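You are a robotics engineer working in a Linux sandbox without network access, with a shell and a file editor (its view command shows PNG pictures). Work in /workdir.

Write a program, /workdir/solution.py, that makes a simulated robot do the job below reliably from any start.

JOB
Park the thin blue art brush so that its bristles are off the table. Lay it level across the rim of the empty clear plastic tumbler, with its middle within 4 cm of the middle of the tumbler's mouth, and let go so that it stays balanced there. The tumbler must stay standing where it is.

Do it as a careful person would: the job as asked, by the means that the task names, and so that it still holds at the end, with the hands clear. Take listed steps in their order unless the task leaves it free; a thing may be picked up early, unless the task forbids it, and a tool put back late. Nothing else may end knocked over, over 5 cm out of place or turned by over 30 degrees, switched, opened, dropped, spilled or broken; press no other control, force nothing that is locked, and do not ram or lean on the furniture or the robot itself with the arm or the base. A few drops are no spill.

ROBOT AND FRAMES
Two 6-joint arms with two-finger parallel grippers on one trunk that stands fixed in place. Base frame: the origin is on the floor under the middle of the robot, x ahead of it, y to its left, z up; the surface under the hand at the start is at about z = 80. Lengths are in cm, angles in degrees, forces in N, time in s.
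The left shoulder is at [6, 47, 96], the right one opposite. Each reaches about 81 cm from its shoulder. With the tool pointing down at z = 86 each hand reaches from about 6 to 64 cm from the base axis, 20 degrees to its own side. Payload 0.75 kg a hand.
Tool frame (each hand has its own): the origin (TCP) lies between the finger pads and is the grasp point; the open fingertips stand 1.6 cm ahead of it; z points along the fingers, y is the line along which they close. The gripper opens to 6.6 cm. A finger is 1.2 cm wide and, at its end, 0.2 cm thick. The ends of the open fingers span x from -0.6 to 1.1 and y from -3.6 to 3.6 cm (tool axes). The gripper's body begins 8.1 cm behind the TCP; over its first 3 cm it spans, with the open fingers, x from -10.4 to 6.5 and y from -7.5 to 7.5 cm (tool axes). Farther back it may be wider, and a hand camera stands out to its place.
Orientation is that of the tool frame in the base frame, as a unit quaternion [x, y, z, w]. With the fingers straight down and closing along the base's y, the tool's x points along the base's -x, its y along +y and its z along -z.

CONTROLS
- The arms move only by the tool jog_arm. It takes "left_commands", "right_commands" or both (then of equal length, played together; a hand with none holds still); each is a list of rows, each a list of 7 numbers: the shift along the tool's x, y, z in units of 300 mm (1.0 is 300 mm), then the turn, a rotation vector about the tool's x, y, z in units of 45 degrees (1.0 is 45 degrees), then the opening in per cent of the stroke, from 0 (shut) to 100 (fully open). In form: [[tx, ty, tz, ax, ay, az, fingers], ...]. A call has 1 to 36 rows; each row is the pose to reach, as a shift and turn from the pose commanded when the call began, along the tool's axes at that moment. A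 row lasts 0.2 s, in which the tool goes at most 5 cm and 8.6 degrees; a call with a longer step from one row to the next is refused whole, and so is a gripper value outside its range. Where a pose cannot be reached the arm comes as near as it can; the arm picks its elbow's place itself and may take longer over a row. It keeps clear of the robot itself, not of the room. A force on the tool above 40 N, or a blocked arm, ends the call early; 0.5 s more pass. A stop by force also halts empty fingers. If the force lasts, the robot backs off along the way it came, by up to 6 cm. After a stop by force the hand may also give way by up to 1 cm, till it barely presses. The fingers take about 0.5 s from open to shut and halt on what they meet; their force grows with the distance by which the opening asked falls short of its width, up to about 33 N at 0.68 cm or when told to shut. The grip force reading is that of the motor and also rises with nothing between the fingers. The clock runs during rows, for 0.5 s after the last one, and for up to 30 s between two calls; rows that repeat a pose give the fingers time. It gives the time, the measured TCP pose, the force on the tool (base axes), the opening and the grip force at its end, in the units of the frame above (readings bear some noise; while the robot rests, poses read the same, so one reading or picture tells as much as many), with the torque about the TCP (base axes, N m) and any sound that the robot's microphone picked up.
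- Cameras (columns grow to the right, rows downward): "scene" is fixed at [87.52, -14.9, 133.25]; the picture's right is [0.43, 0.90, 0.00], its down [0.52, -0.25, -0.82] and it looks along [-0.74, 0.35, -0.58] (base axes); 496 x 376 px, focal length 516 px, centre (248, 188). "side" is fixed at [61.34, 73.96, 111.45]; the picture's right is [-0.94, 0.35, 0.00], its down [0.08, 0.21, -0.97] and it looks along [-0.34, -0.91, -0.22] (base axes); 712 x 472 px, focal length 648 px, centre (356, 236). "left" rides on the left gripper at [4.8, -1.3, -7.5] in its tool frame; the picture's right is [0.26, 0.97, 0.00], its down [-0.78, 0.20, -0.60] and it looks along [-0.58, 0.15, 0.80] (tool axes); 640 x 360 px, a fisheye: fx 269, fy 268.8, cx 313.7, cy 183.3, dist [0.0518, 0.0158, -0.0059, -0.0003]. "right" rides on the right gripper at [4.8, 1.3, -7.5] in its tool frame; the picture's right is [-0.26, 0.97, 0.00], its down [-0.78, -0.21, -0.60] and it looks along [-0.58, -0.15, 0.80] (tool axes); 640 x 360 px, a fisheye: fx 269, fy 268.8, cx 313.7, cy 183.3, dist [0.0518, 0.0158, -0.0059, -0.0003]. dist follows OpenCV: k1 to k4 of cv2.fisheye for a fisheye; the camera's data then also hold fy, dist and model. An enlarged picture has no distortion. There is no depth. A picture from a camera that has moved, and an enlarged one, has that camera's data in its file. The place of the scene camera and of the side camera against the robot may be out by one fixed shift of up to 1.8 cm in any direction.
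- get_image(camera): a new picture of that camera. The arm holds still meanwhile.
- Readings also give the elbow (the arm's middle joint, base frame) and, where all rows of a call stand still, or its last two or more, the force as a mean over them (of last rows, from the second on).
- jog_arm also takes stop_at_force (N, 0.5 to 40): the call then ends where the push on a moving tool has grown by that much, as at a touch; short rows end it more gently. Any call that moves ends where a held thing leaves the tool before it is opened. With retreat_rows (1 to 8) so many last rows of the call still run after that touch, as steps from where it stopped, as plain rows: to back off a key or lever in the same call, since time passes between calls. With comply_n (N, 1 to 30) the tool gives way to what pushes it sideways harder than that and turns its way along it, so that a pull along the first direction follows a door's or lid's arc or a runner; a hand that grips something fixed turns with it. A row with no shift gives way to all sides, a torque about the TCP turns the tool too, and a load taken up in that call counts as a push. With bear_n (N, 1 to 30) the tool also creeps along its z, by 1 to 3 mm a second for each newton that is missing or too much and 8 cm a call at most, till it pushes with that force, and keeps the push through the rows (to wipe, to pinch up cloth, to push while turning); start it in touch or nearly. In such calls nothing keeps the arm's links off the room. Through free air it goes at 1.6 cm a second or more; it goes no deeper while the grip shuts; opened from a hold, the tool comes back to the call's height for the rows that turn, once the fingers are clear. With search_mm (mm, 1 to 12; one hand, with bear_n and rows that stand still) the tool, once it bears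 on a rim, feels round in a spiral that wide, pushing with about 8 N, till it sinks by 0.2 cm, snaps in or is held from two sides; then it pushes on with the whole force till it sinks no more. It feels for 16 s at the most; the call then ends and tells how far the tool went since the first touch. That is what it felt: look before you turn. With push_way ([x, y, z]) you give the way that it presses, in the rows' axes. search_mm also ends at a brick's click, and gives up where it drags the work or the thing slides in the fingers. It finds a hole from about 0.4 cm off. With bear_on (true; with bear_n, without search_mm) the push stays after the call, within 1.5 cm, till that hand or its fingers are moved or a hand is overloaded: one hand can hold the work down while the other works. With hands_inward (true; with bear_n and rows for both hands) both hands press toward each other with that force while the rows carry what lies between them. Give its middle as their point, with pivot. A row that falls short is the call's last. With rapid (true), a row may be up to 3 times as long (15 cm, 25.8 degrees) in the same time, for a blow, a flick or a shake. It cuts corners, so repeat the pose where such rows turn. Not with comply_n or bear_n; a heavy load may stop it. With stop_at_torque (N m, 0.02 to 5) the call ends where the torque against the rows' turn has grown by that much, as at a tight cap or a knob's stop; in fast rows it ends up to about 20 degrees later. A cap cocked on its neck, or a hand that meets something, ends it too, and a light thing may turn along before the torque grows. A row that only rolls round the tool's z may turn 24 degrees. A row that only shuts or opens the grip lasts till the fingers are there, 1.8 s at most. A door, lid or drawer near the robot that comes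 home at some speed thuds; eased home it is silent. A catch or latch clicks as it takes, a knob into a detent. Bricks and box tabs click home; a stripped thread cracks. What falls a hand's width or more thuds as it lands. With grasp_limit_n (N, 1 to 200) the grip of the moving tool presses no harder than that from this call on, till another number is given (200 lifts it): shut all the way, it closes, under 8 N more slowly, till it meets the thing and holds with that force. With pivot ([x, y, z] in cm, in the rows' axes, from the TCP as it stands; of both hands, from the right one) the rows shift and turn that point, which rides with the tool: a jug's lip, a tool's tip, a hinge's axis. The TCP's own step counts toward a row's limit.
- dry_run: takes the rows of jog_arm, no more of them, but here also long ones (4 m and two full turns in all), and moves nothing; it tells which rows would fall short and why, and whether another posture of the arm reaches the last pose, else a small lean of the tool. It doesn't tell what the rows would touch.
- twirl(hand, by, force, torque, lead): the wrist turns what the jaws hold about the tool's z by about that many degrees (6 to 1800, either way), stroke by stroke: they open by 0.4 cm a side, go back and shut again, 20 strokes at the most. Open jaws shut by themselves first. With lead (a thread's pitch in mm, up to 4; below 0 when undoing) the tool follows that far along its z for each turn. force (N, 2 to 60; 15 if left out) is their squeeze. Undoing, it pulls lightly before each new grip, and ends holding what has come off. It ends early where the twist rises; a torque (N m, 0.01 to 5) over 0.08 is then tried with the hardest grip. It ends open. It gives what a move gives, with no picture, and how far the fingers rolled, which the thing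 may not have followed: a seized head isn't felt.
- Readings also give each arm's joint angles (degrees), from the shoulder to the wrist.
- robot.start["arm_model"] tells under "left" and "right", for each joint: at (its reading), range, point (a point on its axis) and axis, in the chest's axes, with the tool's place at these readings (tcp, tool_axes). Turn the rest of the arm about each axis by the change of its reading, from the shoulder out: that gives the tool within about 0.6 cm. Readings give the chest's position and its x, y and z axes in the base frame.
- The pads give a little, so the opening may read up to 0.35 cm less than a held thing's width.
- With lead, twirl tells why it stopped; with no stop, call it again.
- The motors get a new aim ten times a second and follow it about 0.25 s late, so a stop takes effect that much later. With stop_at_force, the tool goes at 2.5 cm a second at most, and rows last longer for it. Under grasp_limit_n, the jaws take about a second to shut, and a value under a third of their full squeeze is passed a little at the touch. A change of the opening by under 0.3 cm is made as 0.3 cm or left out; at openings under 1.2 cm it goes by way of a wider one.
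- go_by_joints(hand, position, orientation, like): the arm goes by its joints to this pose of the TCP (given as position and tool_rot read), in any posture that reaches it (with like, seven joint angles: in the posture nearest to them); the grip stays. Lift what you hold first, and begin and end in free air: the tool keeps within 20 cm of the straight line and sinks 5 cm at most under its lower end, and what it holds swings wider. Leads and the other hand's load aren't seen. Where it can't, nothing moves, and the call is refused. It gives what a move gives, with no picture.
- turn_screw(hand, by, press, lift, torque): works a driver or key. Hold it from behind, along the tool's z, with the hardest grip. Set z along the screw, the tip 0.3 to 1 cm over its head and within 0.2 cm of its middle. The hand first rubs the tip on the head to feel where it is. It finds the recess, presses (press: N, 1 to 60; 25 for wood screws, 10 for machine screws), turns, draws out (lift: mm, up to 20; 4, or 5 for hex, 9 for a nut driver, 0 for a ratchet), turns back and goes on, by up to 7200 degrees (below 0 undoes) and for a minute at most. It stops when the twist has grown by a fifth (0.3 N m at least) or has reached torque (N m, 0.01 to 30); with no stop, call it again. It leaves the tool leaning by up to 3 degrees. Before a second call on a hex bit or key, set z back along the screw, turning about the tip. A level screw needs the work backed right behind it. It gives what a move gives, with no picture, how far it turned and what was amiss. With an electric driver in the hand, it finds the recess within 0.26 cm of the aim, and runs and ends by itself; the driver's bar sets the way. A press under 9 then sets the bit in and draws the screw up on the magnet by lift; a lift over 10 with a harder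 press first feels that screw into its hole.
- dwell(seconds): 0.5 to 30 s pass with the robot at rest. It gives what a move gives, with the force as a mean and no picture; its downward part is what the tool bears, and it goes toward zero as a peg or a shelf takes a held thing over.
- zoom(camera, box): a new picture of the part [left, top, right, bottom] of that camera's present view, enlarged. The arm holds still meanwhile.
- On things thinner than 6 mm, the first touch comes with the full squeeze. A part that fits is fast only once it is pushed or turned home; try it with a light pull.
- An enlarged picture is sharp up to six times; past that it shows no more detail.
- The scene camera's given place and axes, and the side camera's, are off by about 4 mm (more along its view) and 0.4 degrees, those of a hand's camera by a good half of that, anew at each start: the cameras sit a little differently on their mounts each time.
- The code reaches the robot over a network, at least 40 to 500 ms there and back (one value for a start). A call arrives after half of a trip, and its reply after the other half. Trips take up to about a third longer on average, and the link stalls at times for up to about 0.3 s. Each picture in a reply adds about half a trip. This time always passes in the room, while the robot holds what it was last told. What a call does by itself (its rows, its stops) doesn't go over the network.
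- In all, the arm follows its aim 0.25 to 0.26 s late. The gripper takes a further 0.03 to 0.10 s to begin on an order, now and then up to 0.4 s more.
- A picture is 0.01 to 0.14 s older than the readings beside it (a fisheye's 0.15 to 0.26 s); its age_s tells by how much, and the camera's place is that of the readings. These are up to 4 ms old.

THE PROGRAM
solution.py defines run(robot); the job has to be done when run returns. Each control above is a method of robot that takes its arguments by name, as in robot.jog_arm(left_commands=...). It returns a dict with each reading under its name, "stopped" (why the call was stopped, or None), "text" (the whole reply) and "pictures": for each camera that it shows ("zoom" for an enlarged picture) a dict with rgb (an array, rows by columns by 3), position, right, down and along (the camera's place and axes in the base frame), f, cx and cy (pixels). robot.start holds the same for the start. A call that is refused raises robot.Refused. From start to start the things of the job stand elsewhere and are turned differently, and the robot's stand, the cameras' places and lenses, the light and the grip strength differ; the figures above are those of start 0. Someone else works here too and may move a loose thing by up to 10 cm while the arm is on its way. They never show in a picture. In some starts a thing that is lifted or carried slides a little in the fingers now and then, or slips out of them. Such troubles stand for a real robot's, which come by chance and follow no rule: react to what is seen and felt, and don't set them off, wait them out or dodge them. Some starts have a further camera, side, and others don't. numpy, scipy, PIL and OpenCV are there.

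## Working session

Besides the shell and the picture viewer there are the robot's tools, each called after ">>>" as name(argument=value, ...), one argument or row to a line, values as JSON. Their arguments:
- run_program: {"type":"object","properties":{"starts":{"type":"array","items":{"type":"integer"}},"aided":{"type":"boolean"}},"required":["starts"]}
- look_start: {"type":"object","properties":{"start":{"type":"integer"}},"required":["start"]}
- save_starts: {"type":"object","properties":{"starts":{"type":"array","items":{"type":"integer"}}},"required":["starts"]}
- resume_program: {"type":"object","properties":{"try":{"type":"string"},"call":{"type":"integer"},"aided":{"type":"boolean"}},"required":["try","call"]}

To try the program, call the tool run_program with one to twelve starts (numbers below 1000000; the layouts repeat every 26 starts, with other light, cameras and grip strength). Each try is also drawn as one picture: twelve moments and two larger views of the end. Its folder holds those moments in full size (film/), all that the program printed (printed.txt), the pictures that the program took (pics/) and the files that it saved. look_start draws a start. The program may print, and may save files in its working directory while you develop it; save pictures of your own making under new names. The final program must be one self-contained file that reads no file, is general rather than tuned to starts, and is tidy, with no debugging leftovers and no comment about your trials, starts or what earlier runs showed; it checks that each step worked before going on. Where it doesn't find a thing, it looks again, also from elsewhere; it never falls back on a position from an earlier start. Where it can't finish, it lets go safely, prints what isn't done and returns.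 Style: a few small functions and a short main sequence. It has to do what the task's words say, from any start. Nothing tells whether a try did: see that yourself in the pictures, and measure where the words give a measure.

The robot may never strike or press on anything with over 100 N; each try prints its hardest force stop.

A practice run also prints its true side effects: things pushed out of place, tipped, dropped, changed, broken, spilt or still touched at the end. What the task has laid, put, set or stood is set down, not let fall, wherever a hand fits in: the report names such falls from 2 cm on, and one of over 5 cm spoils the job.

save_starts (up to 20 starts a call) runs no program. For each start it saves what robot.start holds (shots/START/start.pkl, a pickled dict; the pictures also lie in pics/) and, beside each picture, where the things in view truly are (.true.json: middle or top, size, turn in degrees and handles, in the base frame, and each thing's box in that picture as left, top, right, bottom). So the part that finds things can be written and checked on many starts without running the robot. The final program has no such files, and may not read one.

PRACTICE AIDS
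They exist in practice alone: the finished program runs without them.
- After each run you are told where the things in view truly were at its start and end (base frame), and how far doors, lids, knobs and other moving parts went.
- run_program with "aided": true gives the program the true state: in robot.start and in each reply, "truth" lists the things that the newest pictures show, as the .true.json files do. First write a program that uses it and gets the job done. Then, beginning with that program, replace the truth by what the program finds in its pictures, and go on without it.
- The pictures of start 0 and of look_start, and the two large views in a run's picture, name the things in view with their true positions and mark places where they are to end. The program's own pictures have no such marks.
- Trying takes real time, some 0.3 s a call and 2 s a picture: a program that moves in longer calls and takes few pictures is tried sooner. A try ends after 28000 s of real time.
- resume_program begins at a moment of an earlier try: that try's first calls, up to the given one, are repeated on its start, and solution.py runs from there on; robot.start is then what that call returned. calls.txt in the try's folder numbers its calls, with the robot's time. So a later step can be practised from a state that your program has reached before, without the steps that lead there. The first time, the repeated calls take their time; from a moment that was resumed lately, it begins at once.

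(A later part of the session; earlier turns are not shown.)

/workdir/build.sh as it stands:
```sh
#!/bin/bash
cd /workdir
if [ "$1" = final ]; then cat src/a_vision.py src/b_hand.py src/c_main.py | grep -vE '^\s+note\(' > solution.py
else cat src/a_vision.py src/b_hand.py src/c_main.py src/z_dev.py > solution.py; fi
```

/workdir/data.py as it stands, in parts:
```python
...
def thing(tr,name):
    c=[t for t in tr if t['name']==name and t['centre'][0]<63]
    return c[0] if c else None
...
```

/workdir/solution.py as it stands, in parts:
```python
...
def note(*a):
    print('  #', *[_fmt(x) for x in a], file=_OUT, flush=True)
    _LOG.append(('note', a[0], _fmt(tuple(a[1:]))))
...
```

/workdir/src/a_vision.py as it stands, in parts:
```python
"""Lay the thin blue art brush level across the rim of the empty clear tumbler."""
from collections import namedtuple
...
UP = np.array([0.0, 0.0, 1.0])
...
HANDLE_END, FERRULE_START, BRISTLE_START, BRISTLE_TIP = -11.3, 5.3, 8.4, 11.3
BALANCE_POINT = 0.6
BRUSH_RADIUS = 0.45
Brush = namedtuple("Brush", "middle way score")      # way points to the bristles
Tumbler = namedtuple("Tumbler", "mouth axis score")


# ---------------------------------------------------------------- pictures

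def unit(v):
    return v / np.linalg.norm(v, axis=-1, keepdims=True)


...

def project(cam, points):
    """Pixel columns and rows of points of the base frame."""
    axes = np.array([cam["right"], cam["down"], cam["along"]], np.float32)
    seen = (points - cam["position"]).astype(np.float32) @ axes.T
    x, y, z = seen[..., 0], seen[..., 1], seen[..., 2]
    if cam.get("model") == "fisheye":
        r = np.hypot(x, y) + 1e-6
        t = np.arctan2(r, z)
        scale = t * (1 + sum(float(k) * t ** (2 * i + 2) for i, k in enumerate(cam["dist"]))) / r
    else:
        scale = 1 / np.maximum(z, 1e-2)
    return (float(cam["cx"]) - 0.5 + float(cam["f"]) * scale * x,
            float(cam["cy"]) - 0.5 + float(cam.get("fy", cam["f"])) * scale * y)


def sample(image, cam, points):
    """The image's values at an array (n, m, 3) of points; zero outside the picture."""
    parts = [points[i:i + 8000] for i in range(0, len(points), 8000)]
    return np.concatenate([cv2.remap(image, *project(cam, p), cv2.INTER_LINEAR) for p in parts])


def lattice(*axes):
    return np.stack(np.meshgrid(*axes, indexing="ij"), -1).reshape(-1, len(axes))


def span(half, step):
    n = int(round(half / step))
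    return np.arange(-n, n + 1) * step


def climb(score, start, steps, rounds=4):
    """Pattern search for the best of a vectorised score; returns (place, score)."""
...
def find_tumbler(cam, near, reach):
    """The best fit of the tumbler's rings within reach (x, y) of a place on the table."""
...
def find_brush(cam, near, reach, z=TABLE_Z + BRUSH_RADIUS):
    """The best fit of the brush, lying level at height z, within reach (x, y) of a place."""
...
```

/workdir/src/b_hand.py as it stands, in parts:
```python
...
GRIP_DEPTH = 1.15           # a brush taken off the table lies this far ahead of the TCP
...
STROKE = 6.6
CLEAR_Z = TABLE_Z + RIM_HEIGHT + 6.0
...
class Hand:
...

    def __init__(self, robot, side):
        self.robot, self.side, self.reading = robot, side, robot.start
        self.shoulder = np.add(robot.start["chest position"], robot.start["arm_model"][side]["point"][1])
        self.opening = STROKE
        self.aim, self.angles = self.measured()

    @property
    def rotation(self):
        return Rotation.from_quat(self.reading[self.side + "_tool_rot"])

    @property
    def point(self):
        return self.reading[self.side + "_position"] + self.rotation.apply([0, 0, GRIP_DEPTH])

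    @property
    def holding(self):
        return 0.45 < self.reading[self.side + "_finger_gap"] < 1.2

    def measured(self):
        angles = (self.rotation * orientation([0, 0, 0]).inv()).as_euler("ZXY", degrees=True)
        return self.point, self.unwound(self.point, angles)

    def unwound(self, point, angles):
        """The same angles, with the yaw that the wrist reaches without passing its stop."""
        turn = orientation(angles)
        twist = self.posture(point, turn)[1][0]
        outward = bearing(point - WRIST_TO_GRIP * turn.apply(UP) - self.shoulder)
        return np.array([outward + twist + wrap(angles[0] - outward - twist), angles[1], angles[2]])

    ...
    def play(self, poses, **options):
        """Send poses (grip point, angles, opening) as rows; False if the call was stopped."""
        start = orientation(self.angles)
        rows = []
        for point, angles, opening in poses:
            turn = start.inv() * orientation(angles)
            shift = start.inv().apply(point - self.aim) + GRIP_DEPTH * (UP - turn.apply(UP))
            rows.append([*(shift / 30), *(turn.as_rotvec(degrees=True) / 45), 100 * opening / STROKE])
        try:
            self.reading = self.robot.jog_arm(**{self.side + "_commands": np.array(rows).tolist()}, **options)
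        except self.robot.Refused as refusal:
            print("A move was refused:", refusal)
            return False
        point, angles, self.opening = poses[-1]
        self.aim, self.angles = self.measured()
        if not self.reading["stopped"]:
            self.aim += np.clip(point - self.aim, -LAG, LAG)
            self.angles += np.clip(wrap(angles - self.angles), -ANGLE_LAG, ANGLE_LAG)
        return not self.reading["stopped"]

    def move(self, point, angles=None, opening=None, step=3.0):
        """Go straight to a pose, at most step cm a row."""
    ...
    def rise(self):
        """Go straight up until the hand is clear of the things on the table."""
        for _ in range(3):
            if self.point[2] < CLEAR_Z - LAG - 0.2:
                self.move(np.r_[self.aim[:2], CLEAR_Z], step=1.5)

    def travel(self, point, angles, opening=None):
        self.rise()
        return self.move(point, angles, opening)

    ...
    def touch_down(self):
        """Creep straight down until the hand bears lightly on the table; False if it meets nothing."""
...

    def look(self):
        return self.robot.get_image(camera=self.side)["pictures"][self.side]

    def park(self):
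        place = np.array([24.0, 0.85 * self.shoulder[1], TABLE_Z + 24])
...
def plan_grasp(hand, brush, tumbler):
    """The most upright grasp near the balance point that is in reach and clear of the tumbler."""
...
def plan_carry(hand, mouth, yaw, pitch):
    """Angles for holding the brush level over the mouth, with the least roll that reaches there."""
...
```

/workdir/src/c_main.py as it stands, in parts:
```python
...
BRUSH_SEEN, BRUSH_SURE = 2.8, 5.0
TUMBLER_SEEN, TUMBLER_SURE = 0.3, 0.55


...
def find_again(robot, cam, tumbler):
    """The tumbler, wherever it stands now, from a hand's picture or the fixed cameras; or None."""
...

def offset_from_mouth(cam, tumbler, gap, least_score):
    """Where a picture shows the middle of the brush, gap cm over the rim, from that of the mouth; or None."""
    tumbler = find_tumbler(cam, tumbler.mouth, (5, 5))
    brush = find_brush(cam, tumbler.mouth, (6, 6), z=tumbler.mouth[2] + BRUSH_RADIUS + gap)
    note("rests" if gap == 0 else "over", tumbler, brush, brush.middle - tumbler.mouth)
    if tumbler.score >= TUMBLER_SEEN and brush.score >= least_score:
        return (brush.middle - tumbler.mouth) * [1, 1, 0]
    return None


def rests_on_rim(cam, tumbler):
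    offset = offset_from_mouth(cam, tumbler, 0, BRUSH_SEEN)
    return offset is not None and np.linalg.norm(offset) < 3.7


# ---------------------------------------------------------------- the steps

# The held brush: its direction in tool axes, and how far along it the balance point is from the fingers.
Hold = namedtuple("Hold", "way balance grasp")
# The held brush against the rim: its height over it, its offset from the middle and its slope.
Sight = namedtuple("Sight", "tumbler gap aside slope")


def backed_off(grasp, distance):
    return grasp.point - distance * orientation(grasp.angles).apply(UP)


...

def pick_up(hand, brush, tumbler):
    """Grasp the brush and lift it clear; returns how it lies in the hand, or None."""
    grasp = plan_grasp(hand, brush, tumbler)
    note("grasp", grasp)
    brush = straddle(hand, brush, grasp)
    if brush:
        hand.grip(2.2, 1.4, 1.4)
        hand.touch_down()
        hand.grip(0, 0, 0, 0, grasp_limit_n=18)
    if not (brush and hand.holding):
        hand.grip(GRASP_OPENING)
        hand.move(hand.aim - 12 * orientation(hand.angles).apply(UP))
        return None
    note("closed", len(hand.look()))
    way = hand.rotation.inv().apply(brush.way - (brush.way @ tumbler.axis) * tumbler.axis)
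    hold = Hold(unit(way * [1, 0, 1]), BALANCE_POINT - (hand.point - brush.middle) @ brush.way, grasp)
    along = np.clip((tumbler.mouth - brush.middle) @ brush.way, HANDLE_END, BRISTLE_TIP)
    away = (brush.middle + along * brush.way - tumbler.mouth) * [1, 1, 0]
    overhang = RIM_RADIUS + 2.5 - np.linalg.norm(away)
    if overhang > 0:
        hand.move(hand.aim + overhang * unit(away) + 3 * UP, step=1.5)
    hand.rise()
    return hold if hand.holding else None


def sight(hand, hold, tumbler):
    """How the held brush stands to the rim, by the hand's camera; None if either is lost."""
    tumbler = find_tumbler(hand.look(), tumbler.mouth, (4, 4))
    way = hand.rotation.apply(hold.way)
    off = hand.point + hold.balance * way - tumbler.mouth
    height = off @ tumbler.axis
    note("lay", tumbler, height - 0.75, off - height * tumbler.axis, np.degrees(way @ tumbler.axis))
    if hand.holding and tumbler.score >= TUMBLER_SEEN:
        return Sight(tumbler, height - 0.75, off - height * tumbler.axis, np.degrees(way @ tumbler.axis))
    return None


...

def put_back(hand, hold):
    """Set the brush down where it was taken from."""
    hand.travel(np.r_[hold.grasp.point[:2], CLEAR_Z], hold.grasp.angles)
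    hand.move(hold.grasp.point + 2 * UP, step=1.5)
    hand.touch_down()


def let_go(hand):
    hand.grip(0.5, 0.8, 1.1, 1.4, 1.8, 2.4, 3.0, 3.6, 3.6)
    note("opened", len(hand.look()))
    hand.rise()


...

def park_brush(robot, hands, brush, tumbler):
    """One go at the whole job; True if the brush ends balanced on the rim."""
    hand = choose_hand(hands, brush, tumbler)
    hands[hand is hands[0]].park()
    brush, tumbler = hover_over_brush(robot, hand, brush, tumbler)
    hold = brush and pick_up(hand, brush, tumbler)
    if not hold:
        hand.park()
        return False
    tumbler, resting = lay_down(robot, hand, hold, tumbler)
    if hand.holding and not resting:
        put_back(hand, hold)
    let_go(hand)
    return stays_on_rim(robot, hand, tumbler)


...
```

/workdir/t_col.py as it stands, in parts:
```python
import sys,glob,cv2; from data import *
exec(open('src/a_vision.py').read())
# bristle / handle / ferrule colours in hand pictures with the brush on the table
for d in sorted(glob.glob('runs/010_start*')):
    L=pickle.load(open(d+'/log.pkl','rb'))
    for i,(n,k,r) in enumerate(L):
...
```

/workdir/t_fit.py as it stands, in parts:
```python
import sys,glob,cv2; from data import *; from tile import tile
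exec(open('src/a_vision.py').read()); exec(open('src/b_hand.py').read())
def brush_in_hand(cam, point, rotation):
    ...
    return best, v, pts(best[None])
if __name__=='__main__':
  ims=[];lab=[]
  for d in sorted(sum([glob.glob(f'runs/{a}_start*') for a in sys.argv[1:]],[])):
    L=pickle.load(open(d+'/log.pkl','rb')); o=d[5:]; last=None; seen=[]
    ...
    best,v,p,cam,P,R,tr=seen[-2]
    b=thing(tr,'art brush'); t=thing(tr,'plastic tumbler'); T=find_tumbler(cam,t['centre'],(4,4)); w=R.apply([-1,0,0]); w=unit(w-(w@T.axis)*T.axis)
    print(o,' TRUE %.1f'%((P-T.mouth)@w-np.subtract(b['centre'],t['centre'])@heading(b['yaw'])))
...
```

```bash
cd /workdir && cat > t_fit2.py <<'EOF'
import sys,glob,cv2; from data import *; from tile import tile
exec(open('src/a_vision.py').read()); exec(open('src/b_hand.py').read())
def brush_in_hand(cam, point, rotation, place, dip):
    r, g, b = cv2.split(cv2.GaussianBlur(cam["rgb"].astype(np.float32), (0, 0), 0.8))
    maps = np.clip(cv2.merge([(b - np.maximum(r, g)) / 25, (np.minimum(r - g, g - b) - 8) / 12]), 0, 1)
    s = np.arange(2.5, 13, 0.1)
    def share(a, b): return ((s > a) & (s < b)) / np.sum((s > a) & (s < b))
    wb = share(2.5, FERRULE_START) - share(FERRULE_START, BRISTLE_START)
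    wo = share(BRISTLE_START, BRISTLE_TIP) - (share(BRISTLE_TIP, 13) + share(BRISTLE_START - 1.5, BRISTLE_START)) / 2
    def pts(poses):
        ways = unit(np.c_[-np.ones(len(poses)), np.tan(np.radians(poses[:, 1:]))])
        return point + ((s - poses[:, :1])[..., None] * ways[:, None]) @ rotation.as_matrix().T
    def match(poses):
        v = sample(maps, cam, pts(poses)); a, b = v[..., 0] @ wb, v[..., 1] @ wo
        return np.minimum(a, b) * 0.5 + (a + b) / 4
    def score(poses): return match(poses) - abs(poses - [place, 0, dip]) @ [0.02, 0.01, 0.006]
    poses = [place, 0, dip] + lattice(span(4, 0.25), span(5, 1), span(24, 2))
    best, v = climb(score, poses[score(poses).argmax()], (0.15, 0.5, 1))
    return best, match(best[None])[0], pts(best[None])
def pose(L,sd,cam):
    A=np.array([cam['right'],cam['down'],cam['along']]).T; c0=L[0][2]['pictures'][sd]; R0=Rotation.from_quat(L[0][2][sd+'_tool_rot'])
    R=Rotation.from_matrix(A@np.array([c0['right'],c0['down'],c0['along']])@R0.as_matrix())
    return cam['position']-R.apply(R0.inv().apply(np.subtract(c0['position'],L[0][2][sd+'_position'])))+R.apply([0,0,GRIP_DEPTH]),R
if __name__=='__main__':
  for d in sorted(sum([glob.glob(f'runs/{a}_start*') for a in sys.argv[1:]],[])):
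    L=pickle.load(open(d+'/log.pkl','rb')); o=d[5:]; last=None; dip=None; G=[]
    for i,(n,k,r) in enumerate(L):
        if n=='jog_arm': last=r
        if n=='note' and k=='grasp': dip=-float(r.split('] [')[1].split(']')[0].split()[2])
        if n=='get_image' and k['camera'] in('left','right'):
            sd=k['camera']; gap=last[sd+'_finger_gap']
            if 0.45<gap<1.2:
                cam=r['pictures'][sd]; P,R=pose(L,sd,cam)
                best,v,p=brush_in_hand(cam,P,R,0.3,dip); o+=' |%.1f %.0f (%.2f)'%(best[0],best[2],v)
                b=thing(r['truth'],'art brush'); t=thing(r['truth'],'plastic tumbler')
                if b and t and 88<b['centre'][2]<91.5:
                    T=find_tumbler(cam,t['centre'],(4,4)); G.append((P-T.mouth)@T.axis-(b['centre'][2]-87.68))
    print(o,'  gapoff',np.round(G,2))
EOF
python3 t_fit2.py 009 010
```

```text
009_start1 |0.1 2 (0.89) |0.1 3 (0.88) |0.1 3 (0.86) |0.1 1 (0.85) |-0.4 -0 (0.84) |-1.0 -2 (0.85)   gapoff [0.72]
009_start17 |0.4 -10 (0.63) |0.4 -10 (0.75) |0.4 -10 (0.75) |0.4 -10 (0.75) |0.4 -10 (0.75) |0.3 -10 (0.74)   gapoff [0.48 0.43 0.39]
009_start19 |0.6 0 (0.96) |0.4 2 (0.80) |0.4 2 (0.78) |0.5 1 (0.79) |0.2 -0 (0.76) |0.2 -1 (0.75)   gapoff [0.7  0.83]
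009_start22 |-0.0 -2 (0.95) |-0.1 0 (0.90) |0.0 4 (0.83) |0.0 0 (0.90) |-0.0 0 (0.78)   gapoff [0.33 0.54]
009_start3 |6.2 0 (0.20) |0.3 0 (-0.00) |0.3 0 (0.00) |0.3 0 (-0.00) |0.3 0 (0.00)   gapoff [0.92 1.04]
009_start6 |-0.4 4 (0.72) |0.0 3 (0.84) |-0.1 4 (0.86) |0.0 3 (0.81) |-0.5 1 (0.89) |-0.6 0 (0.91)   gapoff [0.86 1.02]
009_start8 |0.2 -1 (0.88) |0.3 -2 (0.74) |0.4 -2 (0.74) |0.2 0 (0.79) |0.3 -4 (0.68) |0.1 -4 (0.67)   gapoff [0.98 1.  ]
009_start9 |0.1 -1 (0.97) |-0.1 1 (0.96) |-0.4 2 (0.94) |-0.4 1 (0.92) |-0.5 1 (0.85)   gapoff [0.6]
010_start10 |0.3 4 (0.64) |0.2 3 (0.83) |0.3 3 (0.82) |0.2 3 (0.81) |0.2 4 (0.80) |0.1 4 (0.81)   gapoff [0.61 0.66 0.61]
010_start11 |0.7 0 (0.94) |0.7 0 (0.91) |0.7 0 (0.90) |0.7 0 (0.90) |0.7 0 (0.90) |0.7 0 (0.90) |0.7 0 (0.90)   gapoff [0.68 0.62 0.73 0.65]
010_start12 |0.8 -2 (0.97) |0.7 -1 (0.97) |0.8 -1 (0.97) |0.8 -1 (0.97) |0.7 -1 (0.97) |0.7 -1 (0.97) |0.8 -1 (0.97) |0.7 -1 (0.97)   gapoff [0.19 0.17 0.26 0.21 0.15 0.2 ]
010_start13 |0.0 -0 (0.97) |0.0 1 (0.96) |0.0 1 (0.96) |0.0 1 (0.96) |0.0 1 (0.96) |0.1 1 (0.96) |0.1 1 (0.96)   gapoff [0.49 0.27 0.19 0.25 0.26]
010_start14 |1.7 25 (0.93) |1.7 24 (0.94) |1.7 24 (0.93) |1.7 24 (0.94) |1.8 24 (0.94) |1.8 24 (0.94) |1.6 27 (0.93) |1.3 27 (0.93)   gapoff [1.13 1.18 1.15 1.18]
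010_start19 |0.4 0 (0.96) |0.1 1 (0.83) |0.2 0 (0.79) |0.3 0 (0.77) |0.4 -1 (0.73) |0.1 1 (0.78) |0.1 1 (0.79)   gapoff [0.82 0.8  0.79]
010_start2 |-0.4 3 (0.81) |-0.5 3 (0.75) |-0.6 3 (0.71) |-0.6 3 (0.73) |-0.5 3 (0.71) |-0.6 3 (0.72) |-0.6 3 (0.71) |-0.5 3 (0.69)   gapoff [0.61 0.65 0.69 0.69 0.67]
010_start22 |-0.5 -1 (0.93) |-1.0 3 (0.83) |-0.9 8 (0.90) |0.3 -9 (0.73) |-0.7 1 (0.78) |0.3 -5 (0.87) |0.3 -5 (0.86) |0.2 -5 (0.85) |0.3 -4 (0.67) |-0.8 1 (0.71)   gapoff [0.44 0.58 0.05 0.15 0.22]
010_start4 |1.4 -11 (0.86) |1.3 -14 (0.89) |1.3 -13 (0.87) |1.4 -15 (0.82) |1.4 -15 (0.82) |1.4 -14 (0.91)   gapoff [0.71 0.72 0.8 ]
010_start5 |0.7 -4 (0.74) |0.8 -4 (0.70) |0.8 -4 (0.70) |0.7 -4 (0.69) |0.8 -4 (0.68) |0.8 -5 (0.69)   gapoff [0.69 0.6 ]
010_start7 |0.6 1 (0.95) |0.5 1 (0.94) |0.5 1 (0.94) |0.4 1 (0.93) |0.5 1 (0.93) |0.4 2 (0.94)   gapoff [0.89 0.79 0.89]
010_start9 |-0.1 -0 (0.97) |0.0 1 (0.97) |-0.0 1 (0.93) |-0.1 2 (0.94) |-0.1 2 (0.94) |-0.0 1 (0.92) |-0.0 2 (0.92) |-0.2 2 (0.93) |-0.1 2 (0.93)   gapoff [0.56 0.49 0.54 0.5  0.54 0.5  0.52]
```

```bash
cd /workdir && sed -e 's/\[0.02, 0.01, 0.006\]/[0.05, 0.01, 0.012]/' -e "s/best,v,p=brush_in_hand(cam,P,R,0.3,dip);/best,v,p=brush_in_hand(cam,P,R,pl,dip); pl,dip=(best[0],best[2]) if v>0.6 else (pl,dip);/" -e "s/dip=None; G/dip=None; pl=0.6; G/" -e "s/if b and t and 88/if 0 and 88/" t_fit2.py > t_fit3.py && python3 t_fit3.py 009 010
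```

```text
009_start1 |0.1 2 (0.88) |0.1 3 (0.88) |0.1 3 (0.86) |0.0 2 (0.86) |-0.5 1 (0.83) |-1.0 -2 (0.85)   gapoff []
009_start17 |0.4 -10 (0.63) |0.4 -10 (0.75) |0.4 -10 (0.75) |0.4 -10 (0.75) |0.4 -10 (0.75) |0.3 -10 (0.74)   gapoff []
009_start19 |0.6 0 (0.96) |0.6 1 (0.80) |0.5 1 (0.76) |0.5 1 (0.79) |0.2 -0 (0.75) |0.2 -0 (0.75)   gapoff []
009_start22 |-0.0 -2 (0.95) |0.0 -0 (0.89) |0.2 1 (0.80) |0.1 0 (0.90) |0.0 0 (0.78)   gapoff []
009_start3 |0.6 0 (0.00) |0.6 0 (-0.00) |0.6 0 (0.00) |0.6 0 (-0.00) |0.6 0 (0.00)   gapoff []
009_start6 |-0.4 3 (0.71) |-0.3 4 (0.86) |-0.2 4 (0.86) |-0.2 4 (0.81) |-0.6 2 (0.90) |-0.7 1 (0.91)   gapoff []
009_start8 |0.2 -1 (0.88) |0.2 -1 (0.74) |0.2 -1 (0.76) |0.4 -1 (0.77) |0.1 -2 (0.68) |-0.0 -3 (0.68)   gapoff []
009_start9 |0.1 -1 (0.97) |0.0 0 (0.96) |-0.2 1 (0.93) |-0.3 1 (0.91) |-0.7 1 (0.86)   gapoff []
010_start10 |0.6 2 (0.63) |0.3 3 (0.82) |0.2 3 (0.82) |0.2 3 (0.81) |0.2 3 (0.80) |0.2 3 (0.81)   gapoff []
010_start11 |0.7 0 (0.94) |0.7 0 (0.91) |0.7 0 (0.90) |0.7 0 (0.90) |0.7 0 (0.90) |0.7 0 (0.90) |0.7 0 (0.90)   gapoff []
010_start12 |0.7 -2 (0.97) |0.7 -1 (0.97) |0.8 -1 (0.97) |0.7 -1 (0.97) |0.7 -1 (0.97) |0.7 -1 (0.97) |0.7 -1 (0.97) |0.7 -1 (0.97)   gapoff []
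010_start13 |0.0 -0 (0.97) |0.0 1 (0.96) |0.0 1 (0.96) |0.0 1 (0.96) |0.0 1 (0.96) |0.0 1 (0.96) |0.0 1 (0.96)   gapoff []
010_start14 |1.6 25 (0.93) |1.7 24 (0.94) |1.7 24 (0.93) |1.7 24 (0.93) |1.7 24 (0.94) |1.7 24 (0.93) |1.7 27 (0.93) |1.4 27 (0.93)   gapoff []
010_start19 |0.5 0 (0.96) |0.3 -0 (0.82) |0.3 -0 (0.79) |0.3 -0 (0.77) |0.3 -1 (0.72) |0.3 -0 (0.76) |0.2 0 (0.78)   gapoff []
010_start2 |-0.2 1 (0.79) |-0.6 3 (0.77) |-0.6 3 (0.71) |-0.7 4 (0.74) |-0.7 4 (0.71) |-0.7 4 (0.72) |-0.7 4 (0.71) |-0.7 4 (0.70)   gapoff []
010_start22 |-0.5 -1 (0.93) |-0.4 -1 (0.76) |-0.7 7 (0.89) |-1.4 5 (0.59) |-1.3 4 (0.80) |-1.0 4 (0.78) |-1.0 4 (0.82) |-0.5 4 (0.79) |-0.5 -0 (0.62) |-0.5 -0 (0.70)   gapoff []
010_start4 |1.3 -10 (0.85) |1.3 -14 (0.89) |1.3 -14 (0.87) |1.4 -14 (0.81) |1.4 -14 (0.80) |1.4 -14 (0.90)   gapoff []
010_start5 |0.7 -4 (0.74) |0.8 -4 (0.70) |0.7 -4 (0.70) |0.7 -4 (0.69) |0.7 -4 (0.68) |0.7 -4 (0.69)   gapoff []
010_start7 |0.6 1 (0.95) |0.4 1 (0.94) |0.4 1 (0.94) |0.4 1 (0.93) |0.4 1 (0.93) |0.4 1 (0.94)   gapoff []
010_start9 |-0.1 -0 (0.97) |-0.0 1 (0.97) |-0.2 2 (0.94) |-0.2 2 (0.94) |-0.1 2 (0.94) |-0.1 2 (0.93) |-0.1 2 (0.92) |-0.1 2 (0.93) |-0.1 2 (0.93)   gapoff []
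```

```bash
cd /workdir && cat >> src/a_vision.py <<'EOF'


def held_way(dip):
    """Direction of the held brush in tool axes; with no dip it is square to the fingers."""
    return np.stack([-np.cos(np.radians(dip)), 0 * dip, np.sin(np.radians(dip))], -1)


def find_held_brush(cam, grip_point, rotation, hold):
    """How the brush lies in the fingers, by its ferrule and bristles; returns (hold, score)."""
    r, g, b = cv2.split(cv2.GaussianBlur(cam["rgb"].astype(np.float32), (0, 0), 0.8))
    colours = np.clip(cv2.merge([(b - np.maximum(r, g)) / 25, (np.minimum(r - g, g - b) - 8) / 12]), 0, 1)
    s = np.arange(2.5, 13, 0.1)

    def part(start, end):
        inside = (s > start) & (s < end)
        return inside / inside.sum()

    handle = part(2.5, FERRULE_START) - part(FERRULE_START, BRISTLE_START)
    bristles = part(BRISTLE_START, BRISTLE_TIP) - (part(BRISTLE_START - 1.5, BRISTLE_START) + part(BRISTLE_TIP, 13)) / 2

    def match(poses):
        place, dip, skew = poses.T
        ways = rotation.apply(held_way(dip) + np.outer(np.radians(skew), [0, 1, 0]))
        seen = sample(colours, cam, grip_point + (s - place[:, None])[..., None] * ways[:, None])
        blue, orange = seen[..., 0] @ handle, seen[..., 1] @ bristles
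        return np.minimum(blue, orange) / 2 + (blue + orange) / 4

    def score(poses):
        return match(poses) - abs(poses - [*hold, 0]) @ [0.04, 0.008, 0.01]

    poses = [*hold, 0] + lattice(span(4, 0.25), span(24, 2), span(5, 1))
    best, _ = climb(score, poses[score(poses).argmax()], (0.15, 1, 0.5))
    return Hold(*best[:2]), float(match(best[None])[0])
EOF
python3 - <<'EOF'
s=open('src/a_vision.py').read()
s=s.replace('''Tumbler = namedtuple("Tumbler", "mouth axis score")
''','''Tumbler = namedtuple("Tumbler", "mouth axis score")
Hold = namedtuple("Hold", "place dip")               # where along the brush the fingers are, and its angle in them
''')
s=s.replace("BALANCE_POINT = 0.6","BALANCE_POINT = 0.5")
open('src/a_vision.py','w').write(s)

s=open('src/b_hand.py').read()
old=s[s.index('    def __init__('):s.index('    def measured(')]
s=s.replace(old,'''    def __init__(self, robot, side):
        self.robot, self.side = robot, side
        self.shoulder = np.add(robot.start["chest position"], robot.start["arm_model"][side]["point"][1])
        self.read(robot.start)
        cam = robot.start["pictures"][side]
        self.tool_in_camera = camera_axes(cam) @ self.rotation.as_matrix()
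        self.point_in_camera = camera_axes(cam) @ (self.point - cam["position"])
        self.opening = STROKE
        self.aim, self.angles = self.measured()

    def read(self, reply):
        self.rotation = Rotation.from_quat(reply[self.side + "_tool_rot"])
        self.point = reply[self.side + "_position"] + self.rotation.apply([0, 0, GRIP_DEPTH])
        self.holding = 0.45 < reply[self.side + "_finger_gap"] < 1.2

    def look(self):
        """A picture from the hand's camera, which also tells where the hand has settled."""
        cam = self.robot.get_image(camera=self.side)["pictures"][self.side]
        self.rotation = Rotation.from_matrix(camera_axes(cam).T @ self.tool_in_camera)
        self.point = cam["position"] + camera_axes(cam).T @ self.point_in_camera
        return cam

''')
s=s.replace('''    def look(self):
        return self.robot.get_image(camera=self.side)["pictures"][self.side]

''','')
s=s.replace("self.reading = self.robot.jog_arm(","reply = self.robot.jog_arm(")
s=s.replace('''        point, angles, self.opening = poses[-1]
''','''        self.read(reply)
        point, angles, self.opening = poses[-1]
''')
s=s.replace('self.reading["stopped"]','reply["stopped"]')
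s=s.replace("return self.point, self.unwound(","return self.point.copy(), self.unwound(")
open('src/b_hand.py','w').write(s)

s=open('src/a_vision.py').read()
s=s.replace('''def project(cam, points):
    """Pixel columns and rows of points of the base frame."""
    axes = np.array([cam["right"], cam["down"], cam["along"]], np.float32)
    seen = (points - cam["position"]).astype(np.float32) @ axes.T
''','''def camera_axes(cam):
    return np.array([cam["right"], cam["down"], cam["along"]], np.float32)


def project(cam, points):
    """Pixel columns and rows of points of the base frame."""
    seen = (points - cam["position"]).astype(np.float32) @ camera_axes(cam).T
''')
open('src/a_vision.py','w').write(s)

s=open('src/c_main.py').read()
old=s[s.index('def offset_from_mouth('):s.index('def backed_off(')]
s=s.replace(old,'''def rests_on_rim(cam, tumbler):
    """Whether this picture shows the brush lying across the middle of the tumbler's mouth."""
    tumbler = find_tumbler(cam, tumbler.mouth, (5, 5))
    brush = find_brush(cam, tumbler.mouth, (6, 6), z=tumbler.mouth[2] + BRUSH_RADIUS)
    note("rests", tumbler, brush, brush.middle - tumbler.mouth)
    return (tumbler.score >= TUMBLER_SEEN and brush.score >= BRUSH_SEEN
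            and np.linalg.norm(brush.middle - tumbler.mouth) < 3.8)


# ---------------------------------------------------------------- taking the brush

''')
s=s.replace('''def pick_up(hand, brush, tumbler):
    """Grasp the brush and lift it clear; returns how it lies in the hand, or None."""
    grasp = plan_grasp(hand, brush, tumbler)
''','''def pick_up(hand, brush, grasp, tumbler):
    """Grasp the brush and lift it clear; returns how it lies in the hand, or None."""
''')
old=s[s.index('    note("closed"'):s.index('    along = np.clip(')]
s=s.replace(old,'''    hold = Hold((hand.point - brush.middle) @ brush.way, -hand.angles[2])
    seen, score = find_held_brush(hand.look(), hand.point, hand.rotation, hold)
    note("closed", hold, seen, score)
    hold = seen if score > HOLD_SEEN else hold
''')
s=s.replace("TUMBLER_SEEN, TUMBLER_SURE = 0.3, 0.55\n","TUMBLER_SEEN, TUMBLER_SURE = 0.25, 0.55\nHOLD_SEEN = 0.62\n")
old=s[s.index('def sight('):s.index('def let_go(')]
s=s.replace(old,'''# ---------------------------------------------------------------- laying it down

# The held brush against the rim: its height over it, its offset from the middle and its slope.
Sight = namedtuple("Sight", "tumbler hold gap aside slope")
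RESTING_HEIGHT = 0.7        # of the grip point over the rim, when the brush touches
FINGER_ROOM = 2.0           # how far from the middle of the mouth the fingers may go


def sight(hand, tumbler, hold):
    """How the held brush stands to the rim, by the hand's camera; None if either is lost."""
    cam = hand.look()
    tumbler = find_tumbler(cam, tumbler.mouth, (4, 4))
    seen, score = find_held_brush(cam, hand.point, hand.rotation, hold)
    if score > HOLD_SEEN and (abs(seen.place - hold.place) > 1 or abs(seen.dip - hold.dip) > 9):
        hold = seen
    way = hand.rotation.apply(held_way(hold.dip))
    off = hand.point - np.clip(hold.place, -FINGER_ROOM, FINGER_ROOM) * way - tumbler.mouth
    height = off @ tumbler.axis
    note("lay", tumbler, height - RESTING_HEIGHT, off - height * tumbler.axis, np.degrees(way @ tumbler.axis), seen, score)
    if not hand.holding or tumbler.score < TUMBLER_SEEN or abs(hold.place) > FINGER_ROOM + 2:
        return None
    return Sight(tumbler, hold, height - RESTING_HEIGHT, off - height * tumbler.axis,
                 np.degrees(np.arcsin(way @ tumbler.axis)))


def line_up(hand, seen):
    """Centre and level the brush a little above the rim; returns the last sight of it."""
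    for _ in range(5):
        if not seen or (seen.gap < 4.5 and np.linalg.norm(seen.aside) < 0.7 and abs(seen.slope) < 3):
            break
        hand.move(hand.aim - seen.aside - (seen.gap - 3.3) * UP, hand.angles + [0, 0, seen.slope], step=1)
        seen = sight(hand, seen.tumbler, seen.hold)
    return seen


def lower(hand, seen):
    """Lower the brush straight down by sight; True once it is on the rim."""
    for _ in range(7):
        if not seen or np.linalg.norm(seen.aside) > 1.8 or abs(seen.slope) > 9:
            break
        if seen.gap < 0.25:
            return True
        hand.move(hand.aim - (seen.gap - (0.7 if seen.gap > 1.5 else 0.05)) * UP, step=0.4)
        seen = sight(hand, seen.tumbler, seen.hold)
    return False


def lay_down(robot, hand, hold, tumbler):
    """Carry the brush over and lower it; returns the tumbler and whether the brush is on its rim."""
    for _ in range(3):
        angles, _ = plan_carry(hand, tumbler.mouth, hand.angles[0], hand.angles[2])
        note("carry", angles, hold)
        hand.travel(np.r_[tumbler.mouth[:2], CLEAR_Z], angles)
        seen = line_up(hand, sight(hand, tumbler, hold))
        if lower(hand, seen):
            return seen.tumbler, True
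        hand.rise()
        if not hand.holding:
            break
        tumbler = find_again(robot, hand.look(), tumbler) or tumbler
    return tumbler, False


def put_back(hand, grasp):
    """Set the brush down where it was taken from."""
    hand.travel(np.r_[grasp.point[:2], CLEAR_Z], grasp.angles)
    hand.move(grasp.point + 2 * UP, step=1.5)
    hand.touch_down()


''')
s=s.replace('''    hold = brush and pick_up(hand, brush, tumbler)
''','''    grasp = brush and plan_grasp(hand, brush, tumbler)
    hold = grasp and pick_up(hand, brush, grasp, tumbler)
''').replace("put_back(hand, hold)","put_back(hand, grasp)")
s=s.replace('def park_brush(','# ---------------------------------------------------------------- the job\n\ndef park_brush(')
open('src/c_main.py','w').write(s)
EOF
./build.sh; python3 -c "import ast;ast.parse(open('solution.py').read())"
```

```text
(no output)
```

>>> run_program(
  starts=[15,16,18,20,21,23,24,25,26,27,29,30],
  aided=true,
)

```text
start 15: the program ran to its end; ended at 76 s after 40 calls; force stops 0; side effects: none; picture: runs/011_start15/film.png
truly, at the start (base frame, cm): art brush middle [33.5, -7.2, 80.5], turned -98.0 degrees; plastic tumbler middle [46.7, 5.2, 83.6], turned -73.0 degrees; pink-tipped cup-g stirring stick middle [65.8, -1.1, 85.4], turned -12.0 degrees; orange-tipped cup-g stirring stick middle [68.4, 12.3, 85.6], turned 99.0 degrees; paint cup middle [67.1, 5.3, 83.7], turned -90.0 degrees; paint cup middle [68.1, 13.9, 83.7], turned -90.0 degrees; paint cup middle [67.3, -1.4, 83.7], turned -90.0 degrees; pink-tipped cup-p stirring stick middle [69.0, 22.8, 85.6], turned 132.0 degrees; paint cup middle [67.8, 24.1, 83.7], turned -90.0 degrees; orange-tipped cup-l stirring stick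 middle [66.6, -7.9, 85.4], turned -9.0 degrees; yellow-tipped cup-p stirring stick middle [69.4, 29.9, 85.4], turned 36.0 degrees; paint cup middle [68.1, -8.1, 83.7], turned -90.0 degrees
truly, at the end (base frame, cm): art brush middle [47.0, 5.2, 87.7], turned -95.0 degrees; plastic tumbler middle [46.7, 5.2, 83.6], turned -73.0 degrees
Done: the brush lies across the tumbler's rim.

start 16: the program ran to its end; ended at 77 s after 32 calls; force stops 0; side effects: none; picture: runs/011_start16/film.png
truly, at the start (base frame, cm): art brush middle [36.5, 1.9, 80.5], turned 90.0 degrees; plastic tumbler middle [44.3, -6.5, 83.6], turned -11.0 degrees; pink-tipped cup-g stirring stick middle [65.8, -1.1, 85.4], turned -12.0 degrees; orange-tipped cup-g stirring stick middle [68.4, 12.2, 85.6], turned 99.0 degrees; paint cup middle [67.1, 5.3, 83.7], turned -90.0 degrees; paint cup middle [68.1, 13.9, 83.7], turned -90.0 degrees; paint cup middle [67.3, -1.4, 83.7], turned -90.0 degrees; pink-tipped cup-p stirring stick middle [69.0, 22.8, 85.6], turned 132.0 degrees; paint cup middle [67.8, 24.0, 83.7], turned -90.0 degrees; orange-tipped cup-l stirring stick middle [66.6, -7.9, 85.4], turned -9.0 degrees; yellow-tipped cup-p stirring stick middle [69.4, 29.9, 85.4], turned 36.0 degrees; paint cup middle [68.1, -8.1, 83.7], turned -90.0 degrees; pink-tipped cup-l stirring stick middle [68.2, -22.5, 85.6], turned -93.0 degrees; paint cup middle [68.2, -15.0, 83.7], turned -90.0 degrees; yellow-tipped cup-l stirring stick middle [69.4, -14.2, 85.4], turned -147.0 degrees
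truly, at the end (base frame, cm): art brush middle [45.0, -6.8, 87.7], turned 88.0 degrees; plastic tumbler middle [44.3, -6.4, 83.6], turned -11.0 degrees
Done: the brush lies across the tumbler's rim.

start 18: the program ran to its end; ended at 79 s after 30 calls; force stops 0; side effects: none; picture: runs/011_start18/film.png
truly, at the start (base frame, cm): art brush middle [37.4, -1.3, 80.5], turned 74.0 degrees; plastic tumbler middle [49.0, -3.2, 83.6], turned 81.0 degrees; pink-tipped cup-l stirring stick middle [68.2, -22.5, 85.6], turned -93.0 degrees; orange-tipped cup-a stirring stick middle [67.5, -31.1, 85.6], turned -108.0 degrees; paint cup middle [68.1, -24.2, 83.7], turned -90.0 degrees; orange-tipped cup-l stirring stick middle [66.6, -7.9, 85.4], turned -9.0 degrees; paint cup middle [68.2, -15.0, 83.7], turned -90.0 degrees; paint cup middle [67.0, -32.7, 83.7], turned -90.0 degrees; yellow-tipped cup-l stirring stick middle [69.4, -14.2, 85.4], turned -147.0 degrees; paint cup middle [68.1, -8.1, 83.7], turned -90.0 degrees; pink-tipped cup-g stirring stick middle [65.8, -1.1, 85.4], turned -12.0 degrees; yellow-tipped cup-a stirring stick middle [68.5, -39.8, 85.6], turned -114.0 degrees; paint cup middle [67.3, -1.4, 83.7], turned -90.0 degrees; paint cup middle [67.8, -41.3, 83.7], turned -90.0 degrees; paint cup middle [67.2, -47.9, 83.7], turned -90.0 degrees; pink-tipped cup-a stirring stick middle [68.6, -47.6, 85.4], turned -168.0 degrees
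truly, at the end (base frame, cm): art brush middle [49.4, -3.5, 87.7], turned 115.0 degrees; plastic tumbler middle [49.0, -3.2, 83.6], turned 81.0 degrees
Done: the brush lies across the tumbler's rim.

start 20: the program ran to its end; ended at 105 s after 41 calls; force stops 0; side effects: none; picture: runs/011_start20/film.png
truly, at the start (base frame, cm): art brush middle [36.5, -2.6, 80.5], turned 105.0 degrees; plastic tumbler middle [46.0, -3.0, 83.6], turned 85.0 degrees; pink-tipped cup-g stirring stick middle [65.8, 8.9, 85.4], turned -12.0 degrees; paint cup middle [67.1, 15.3, 83.7], turned -90.0 degrees; orange-tipped cup-l stirring stick middle [66.6, 2.1, 85.4], turned -9.0 degrees; paint cup middle [67.3, 8.6, 83.7], turned -90.0 degrees; orange-tipped cup-g stirring stick middle [68.4, 22.3, 85.6], turned 99.0 degrees; paint cup middle [68.1, 1.9, 83.7], turned -90.0 degrees; paint cup middle [68.1, 23.9, 83.7], turned -90.0 degrees; orange-tipped cup-a stirring stick middle [67.5, -21.1, 85.6], turned -108.0 degrees; pink-tipped cup-l stirring stick middle [68.2, -12.5, 85.6], turned -93.0 degrees; paint cup middle [67.0, -22.7, 83.7], turned -90.0 degrees; paint cup middle [68.2, -5.0, 83.7], turned -90.0 degrees; paint cup middle [68.1, -14.2, 83.7], turned -90.0 degrees; yellow-tipped cup-l stirring stick middle [69.4, -4.2, 85.4], turned -147.0 degrees; pink-tipped cup-p stirring stick middle [69.0, 32.8, 85.6], turned 132.0 degrees
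truly, at the end (base frame, cm): art brush middle [46.0, -3.3, 87.7], turned 108.0 degrees; plastic tumbler middle [46.0, -3.0, 83.6], turned 85.0 degrees
Done: the brush lies across the tumbler's rim.

start 21: the program ran to its end; ended at 97 s after 42 calls; force stops 0; side effects: none; picture: runs/011_start21/film.png
truly, at the start (base frame, cm): art brush middle [33.8, 0.8, 80.5], turned -67.0 degrees; plastic tumbler middle [45.2, 12.8, 83.6], turned -169.0 degrees; pink-tipped cup-p stirring stick middle [69.0, 22.8, 85.6], turned 132.0 degrees; paint cup middle [67.8, 24.0, 83.7], turned -90.0 degrees; orange-tipped cup-g stirring stick middle [68.4, 12.2, 85.6], turned 99.0 degrees; paint cup middle [68.1, 13.9, 83.7], turned -90.0 degrees; yellow-tipped cup-p stirring stick middle [69.4, 29.9, 85.4], turned 36.0 degrees; paint cup middle [67.1, 5.3, 83.7], turned -90.0 degrees; paint cup middle [70.6, 30.8, 83.7], turned -90.0 degrees; pink-tipped cup-g stirring stick middle [65.8, -1.1, 85.4], turned -12.0 degrees; paint cup middle [69.7, 38.0, 83.7], turned -90.0 degrees; orange-tipped cup-p stirring stick middle [71.0, 38.7, 85.4], turned -150.0 degrees; orange-tipped cup-l stirring stick middle [66.6, -7.9, 85.4], turned -9.0 degrees; paint cup middle [67.3, -1.4, 83.7], turned -90.0 degrees; plastic tumbler middle [68.1, 46.0, 83.8], turned -90.0 degrees
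truly, at the end (base frame, cm): art brush middle [45.6, 13.0, 87.7], turned -62.0 degrees; plastic tumbler middle [45.2, 12.8, 83.6], turned -169.0 degrees
Done: the brush lies across the tumbler's rim.

start 23: the program ran to its end; ended at 73 s after 38 calls; force stops 0; side effects: none; picture: runs/011_start23/film.png
truly, at the start (base frame, cm): art brush middle [32.3, 8.8, 80.5], turned 122.0 degrees; plastic tumbler middle [47.6, -0.4, 83.6], turned -16.0 degrees; orange-tipped cup-l stirring stick middle [66.6, -2.9, 85.4], turned -9.0 degrees; pink-tipped cup-g stirring stick middle [65.8, 3.9, 85.4], turned -12.0 degrees; paint cup middle [68.2, -10.0, 83.7], turned -90.0 degrees; pink-tipped cup-l stirring stick middle [68.2, -17.5, 85.6], turned -93.0 degrees; paint cup middle [68.1, -3.1, 83.7], turned -90.0 degrees; yellow-tipped cup-l stirring stick middle [69.4, -9.2, 85.4], turned -147.0 degrees; paint cup middle [68.1, -19.2, 83.7], turned -90.0 degrees; paint cup middle [67.3, 3.6, 83.7], turned -90.0 degrees; orange-tipped cup-a stirring stick middle [67.5, -26.1, 85.6], turned -108.0 degrees; paint cup middle [67.0, -27.7, 83.7], turned -90.0 degrees; paint cup middle [67.1, 10.3, 83.7], turned -90.0 degrees; orange-tipped cup-g stirring stick middle [68.4, 17.3, 85.6], turned 99.0 degrees
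truly, at the end (base frame, cm): art brush middle [48.1, -1.6, 87.7], turned 86.0 degrees; plastic tumbler middle [47.6, -0.3, 83.6], turned -15.0 degrees
Done: the brush lies across the tumbler's rim.

start 24: the program ran to its end; ended at 78 s after 33 calls; force stops 0; side effects: none; picture: runs/011_start24/film.png
truly, at the start (base frame, cm): art brush middle [30.5, 7.0, 80.5], turned 76.0 degrees; plastic tumbler middle [44.5, 15.9, 83.6], turned 81.0 degrees; orange-tipped cup-l stirring stick middle [66.6, -2.9, 85.4], turned -9.0 degrees; pink-tipped cup-g stirring stick middle [65.8, 3.9, 85.4], turned -12.0 degrees; paint cup middle [68.1, -3.1, 83.7], turned -90.0 degrees; paint cup middle [67.3, 3.6, 83.7], turned -90.0 degrees; paint cup middle [68.2, -10.0, 83.7], turned -90.0 degrees; yellow-tipped cup-l stirring stick middle [69.4, -9.2, 85.4], turned -147.0 degrees; pink-tipped cup-l stirring stick middle [68.2, -17.5, 85.6], turned -93.0 degrees; paint cup middle [67.1, 10.3, 83.7], turned -90.0 degrees; paint cup middle [68.1, -19.2, 83.7], turned -90.0 degrees; orange-tipped cup-a stirring stick middle [67.5, -26.1, 85.6], turned -108.0 degrees; orange-tipped cup-g stirring stick middle [68.4, 17.2, 85.6], turned 99.0 degrees; paint cup middle [67.0, -27.7, 83.7], turned -90.0 degrees; paint cup middle [68.1, 18.9, 83.7], turned -90.0 degrees; pink-tipped cup-p stirring stick middle [69.0, 27.8, 85.6], turned 132.0 degrees
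truly, at the end (base frame, cm): art brush middle [44.4, 15.6, 87.7], turned 76.0 degrees; plastic tumbler middle [44.5, 15.9, 83.6], turned 81.0 degrees
Done: the brush lies across the tumbler's rim.

start 25: the program ran to its end; ended at 68 s after 33 calls; force stops 0; side effects: none; picture: runs/011_start25/film.png
truly, at the start (base frame, cm): art brush middle [36.0, -9.7, 80.5], turned 102.0 degrees; plastic tumbler middle [49.5, 0.5, 83.6], turned 0.0 degrees; pink-tipped cup-l stirring stick middle [73.2, -22.5, 85.6], turned -93.0 degrees; orange-tipped cup-l stirring stick middle [71.6, -7.9, 85.4], turned -9.0 degrees; orange-tipped cup-a stirring stick middle [72.5, -31.1, 85.6], turned -108.0 degrees; paint cup middle [73.2, -15.0, 83.7], turned -90.0 degrees; paint cup middle [73.1, -24.2, 83.7], turned -90.0 degrees; yellow-tipped cup-l stirring stick middle [74.4, -14.2, 85.4], turned -147.0 degrees; paint cup middle [72.0, -32.7, 83.7], turned -90.0 degrees; pink-tipped cup-g stirring stick middle [70.8, -1.1, 85.4], turned -12.0 degrees; paint cup middle [73.1, -8.1, 83.7], turned -90.0 degrees; paint cup middle [72.3, -1.4, 83.7], turned -90.0 degrees
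truly, at the end (base frame, cm): art brush middle [50.5, 0.1, 87.7], turned 130.0 degrees; plastic tumbler middle [49.5, 0.5, 83.6], turned 0.0 degrees
Done: the brush lies across the tumbler's rim.

start 26: the program ran to its end; ended at 136 s after 58 calls; force stops 0; side effects: none; picture: runs/011_start26/film.png
truly, at the start (base frame, cm): art brush middle [33.4, 9.7, 80.5], turned -92.0 degrees; plastic tumbler middle [52.5, 13.8, 83.6], turned -97.0 degrees; orange-tipped cup-l stirring stick middle [71.6, -2.9, 85.4], turned -9.0 degrees; pink-tipped cup-g stirring stick middle [70.8, 3.9, 85.4], turned -12.0 degrees; paint cup middle [73.1, -3.1, 83.7], turned -90.0 degrees; paint cup middle [72.3, 3.6, 83.7], turned -90.0 degrees; paint cup middle [73.2, -10.0, 83.7], turned -90.0 degrees; yellow-tipped cup-l stirring stick middle [74.4, -9.2, 85.4], turned -147.0 degrees; pink-tipped cup-l stirring stick middle [73.2, -17.5, 85.6], turned -93.0 degrees; paint cup middle [72.1, 10.3, 83.7], turned -90.0 degrees; paint cup middle [73.1, -19.2, 83.7], turned -90.0 degrees; orange-tipped cup-a stirring stick middle [72.5, -26.1, 85.6], turned -108.0 degrees; orange-tipped cup-g stirring stick middle [73.4, 17.3, 85.6], turned 99.0 degrees
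truly, at the end (base frame, cm): art brush middle [52.9, 14.0, 87.7], turned -101.0 degrees; plastic tumbler middle [52.5, 13.8, 83.6], turned -97.0 degrees
Done: the brush lies across the tumbler's rim.

start 27: the program ran to its end; ended at 85 s after 34 calls; force stops 0; side effects: none; picture: runs/011_start27/film.png
truly, at the start (base frame, cm): art brush middle [39.6, -12.9, 80.5], turned -153.0 degrees; plastic tumbler middle [47.5, 0.6, 83.6], turned -25.0 degrees; pink-tipped cup-l stirring stick middle [68.2, -22.5, 85.6], turned -93.0 degrees; orange-tipped cup-a stirring stick middle [67.5, -31.1, 85.6], turned -108.0 degrees; pink-tipped cup-g stirring stick middle [65.8, -1.1, 85.4], turned -12.0 degrees; paint cup middle [68.1, -24.2, 83.7], turned -90.0 degrees; paint cup middle [67.0, -32.7, 83.7], turned -90.0 degrees; orange-tipped cup-g stirring stick middle [68.4, 12.2, 85.6], turned 99.0 degrees; paint cup middle [67.1, 5.3, 83.7], turned -90.0 degrees; paint cup middle [68.2, -15.0, 83.7], turned -90.0 degrees; paint cup middle [68.1, 13.9, 83.7], turned -90.0 degrees; orange-tipped cup-l stirring stick middle [66.6, -7.9, 85.4], turned -9.0 degrees; yellow-tipped cup-l stirring stick middle [69.4, -14.2, 85.4], turned -147.0 degrees; paint cup middle [67.3, -1.4, 83.7], turned -90.0 degrees; pink-tipped cup-p stirring stick middle [69.0, 22.8, 85.6], turned 132.0 degrees; yellow-tipped cup-a stirring stick middle [68.5, -39.8, 85.6], turned -114.0 degrees
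truly, at the end (base frame, cm): art brush middle [48.2, 0.9, 87.7], turned 143.0 degrees; plastic tumbler middle [47.5, 0.6, 83.6], turned -25.0 degrees
Done: the brush lies across the tumbler's rim.

start 29: the program ran to its end; ended at 108 s after 47 calls; force stops 0; side effects: none; picture: runs/011_start29/film.png
truly, at the start (base frame, cm): art brush middle [34.8, -8.7, 80.5], turned 82.0 degrees; plastic tumbler middle [47.3, -7.7, 83.6], turned -162.0 degrees; pink-tipped cup-g stirring stick middle [65.8, -1.1, 85.4], turned -12.0 degrees; orange-tipped cup-a stirring stick middle [67.5, -31.1, 85.6], turned -108.0 degrees; pink-tipped cup-l stirring stick middle [68.2, -22.5, 85.6], turned -93.0 degrees; orange-tipped cup-g stirring stick middle [68.4, 12.3, 85.6], turned 99.0 degrees; paint cup middle [67.1, 5.3, 83.7], turned -90.0 degrees; paint cup middle [67.0, -32.7, 83.7], turned -90.0 degrees; paint cup middle [68.1, -24.2, 83.7], turned -90.0 degrees; paint cup middle [68.1, 13.9, 83.7], turned -90.0 degrees; paint cup middle [67.3, -1.4, 83.7], turned -90.0 degrees; paint cup middle [68.2, -15.0, 83.7], turned -90.0 degrees; orange-tipped cup-l stirring stick middle [66.6, -7.9, 85.4], turned -9.0 degrees; pink-tipped cup-p stirring stick middle [69.0, 22.8, 85.6], turned 132.0 degrees; yellow-tipped cup-l stirring stick middle [69.4, -14.2, 85.4], turned -147.0 degrees; paint cup middle [67.8, 24.1, 83.7], turned -90.0 degrees
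truly, at the end (base frame, cm): art brush middle [47.4, -7.9, 87.7], turned 141.0 degrees; plastic tumbler middle [47.5, -7.8, 83.6], turned -162.0 degrees
Done: the brush lies across the tumbler's rim.

start 30: the program ran to its end; ended at 77 s after 34 calls; force stops 0; side effects: none; picture: runs/011_start30/film.png
truly, at the start (base frame, cm): art brush middle [31.1, 2.7, 80.5], turned 148.0 degrees; plastic tumbler middle [46.9, 4.1, 83.6], turned -92.0 degrees; orange-tipped cup-l stirring stick middle [66.6, -2.9, 85.4], turned -9.0 degrees; pink-tipped cup-l stirring stick middle [68.2, -17.5, 85.6], turned -93.0 degrees; paint cup middle [68.2, -10.0, 83.7], turned -90.0 degrees; pink-tipped cup-g stirring stick middle [65.8, 3.9, 85.4], turned -12.0 degrees; yellow-tipped cup-l stirring stick middle [69.4, -9.2, 85.4], turned -147.0 degrees; paint cup middle [68.1, -19.2, 83.7], turned -90.0 degrees; paint cup middle [68.1, -3.1, 83.7], turned -90.0 degrees; orange-tipped cup-a stirring stick middle [67.5, -26.1, 85.6], turned -108.0 degrees; paint cup middle [67.0, -27.7, 83.7], turned -90.0 degrees; paint cup middle [67.3, 3.6, 83.7], turned -90.0 degrees; paint cup middle [67.1, 10.3, 83.7], turned -90.0 degrees
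truly, at the end (base frame, cm): art brush middle [47.7, 4.8, 87.7], turned -141.0 degrees; plastic tumbler middle [46.9, 4.1, 83.6], turned -91.0 degrees
Done: the brush lies across the tumbler's rim.
```

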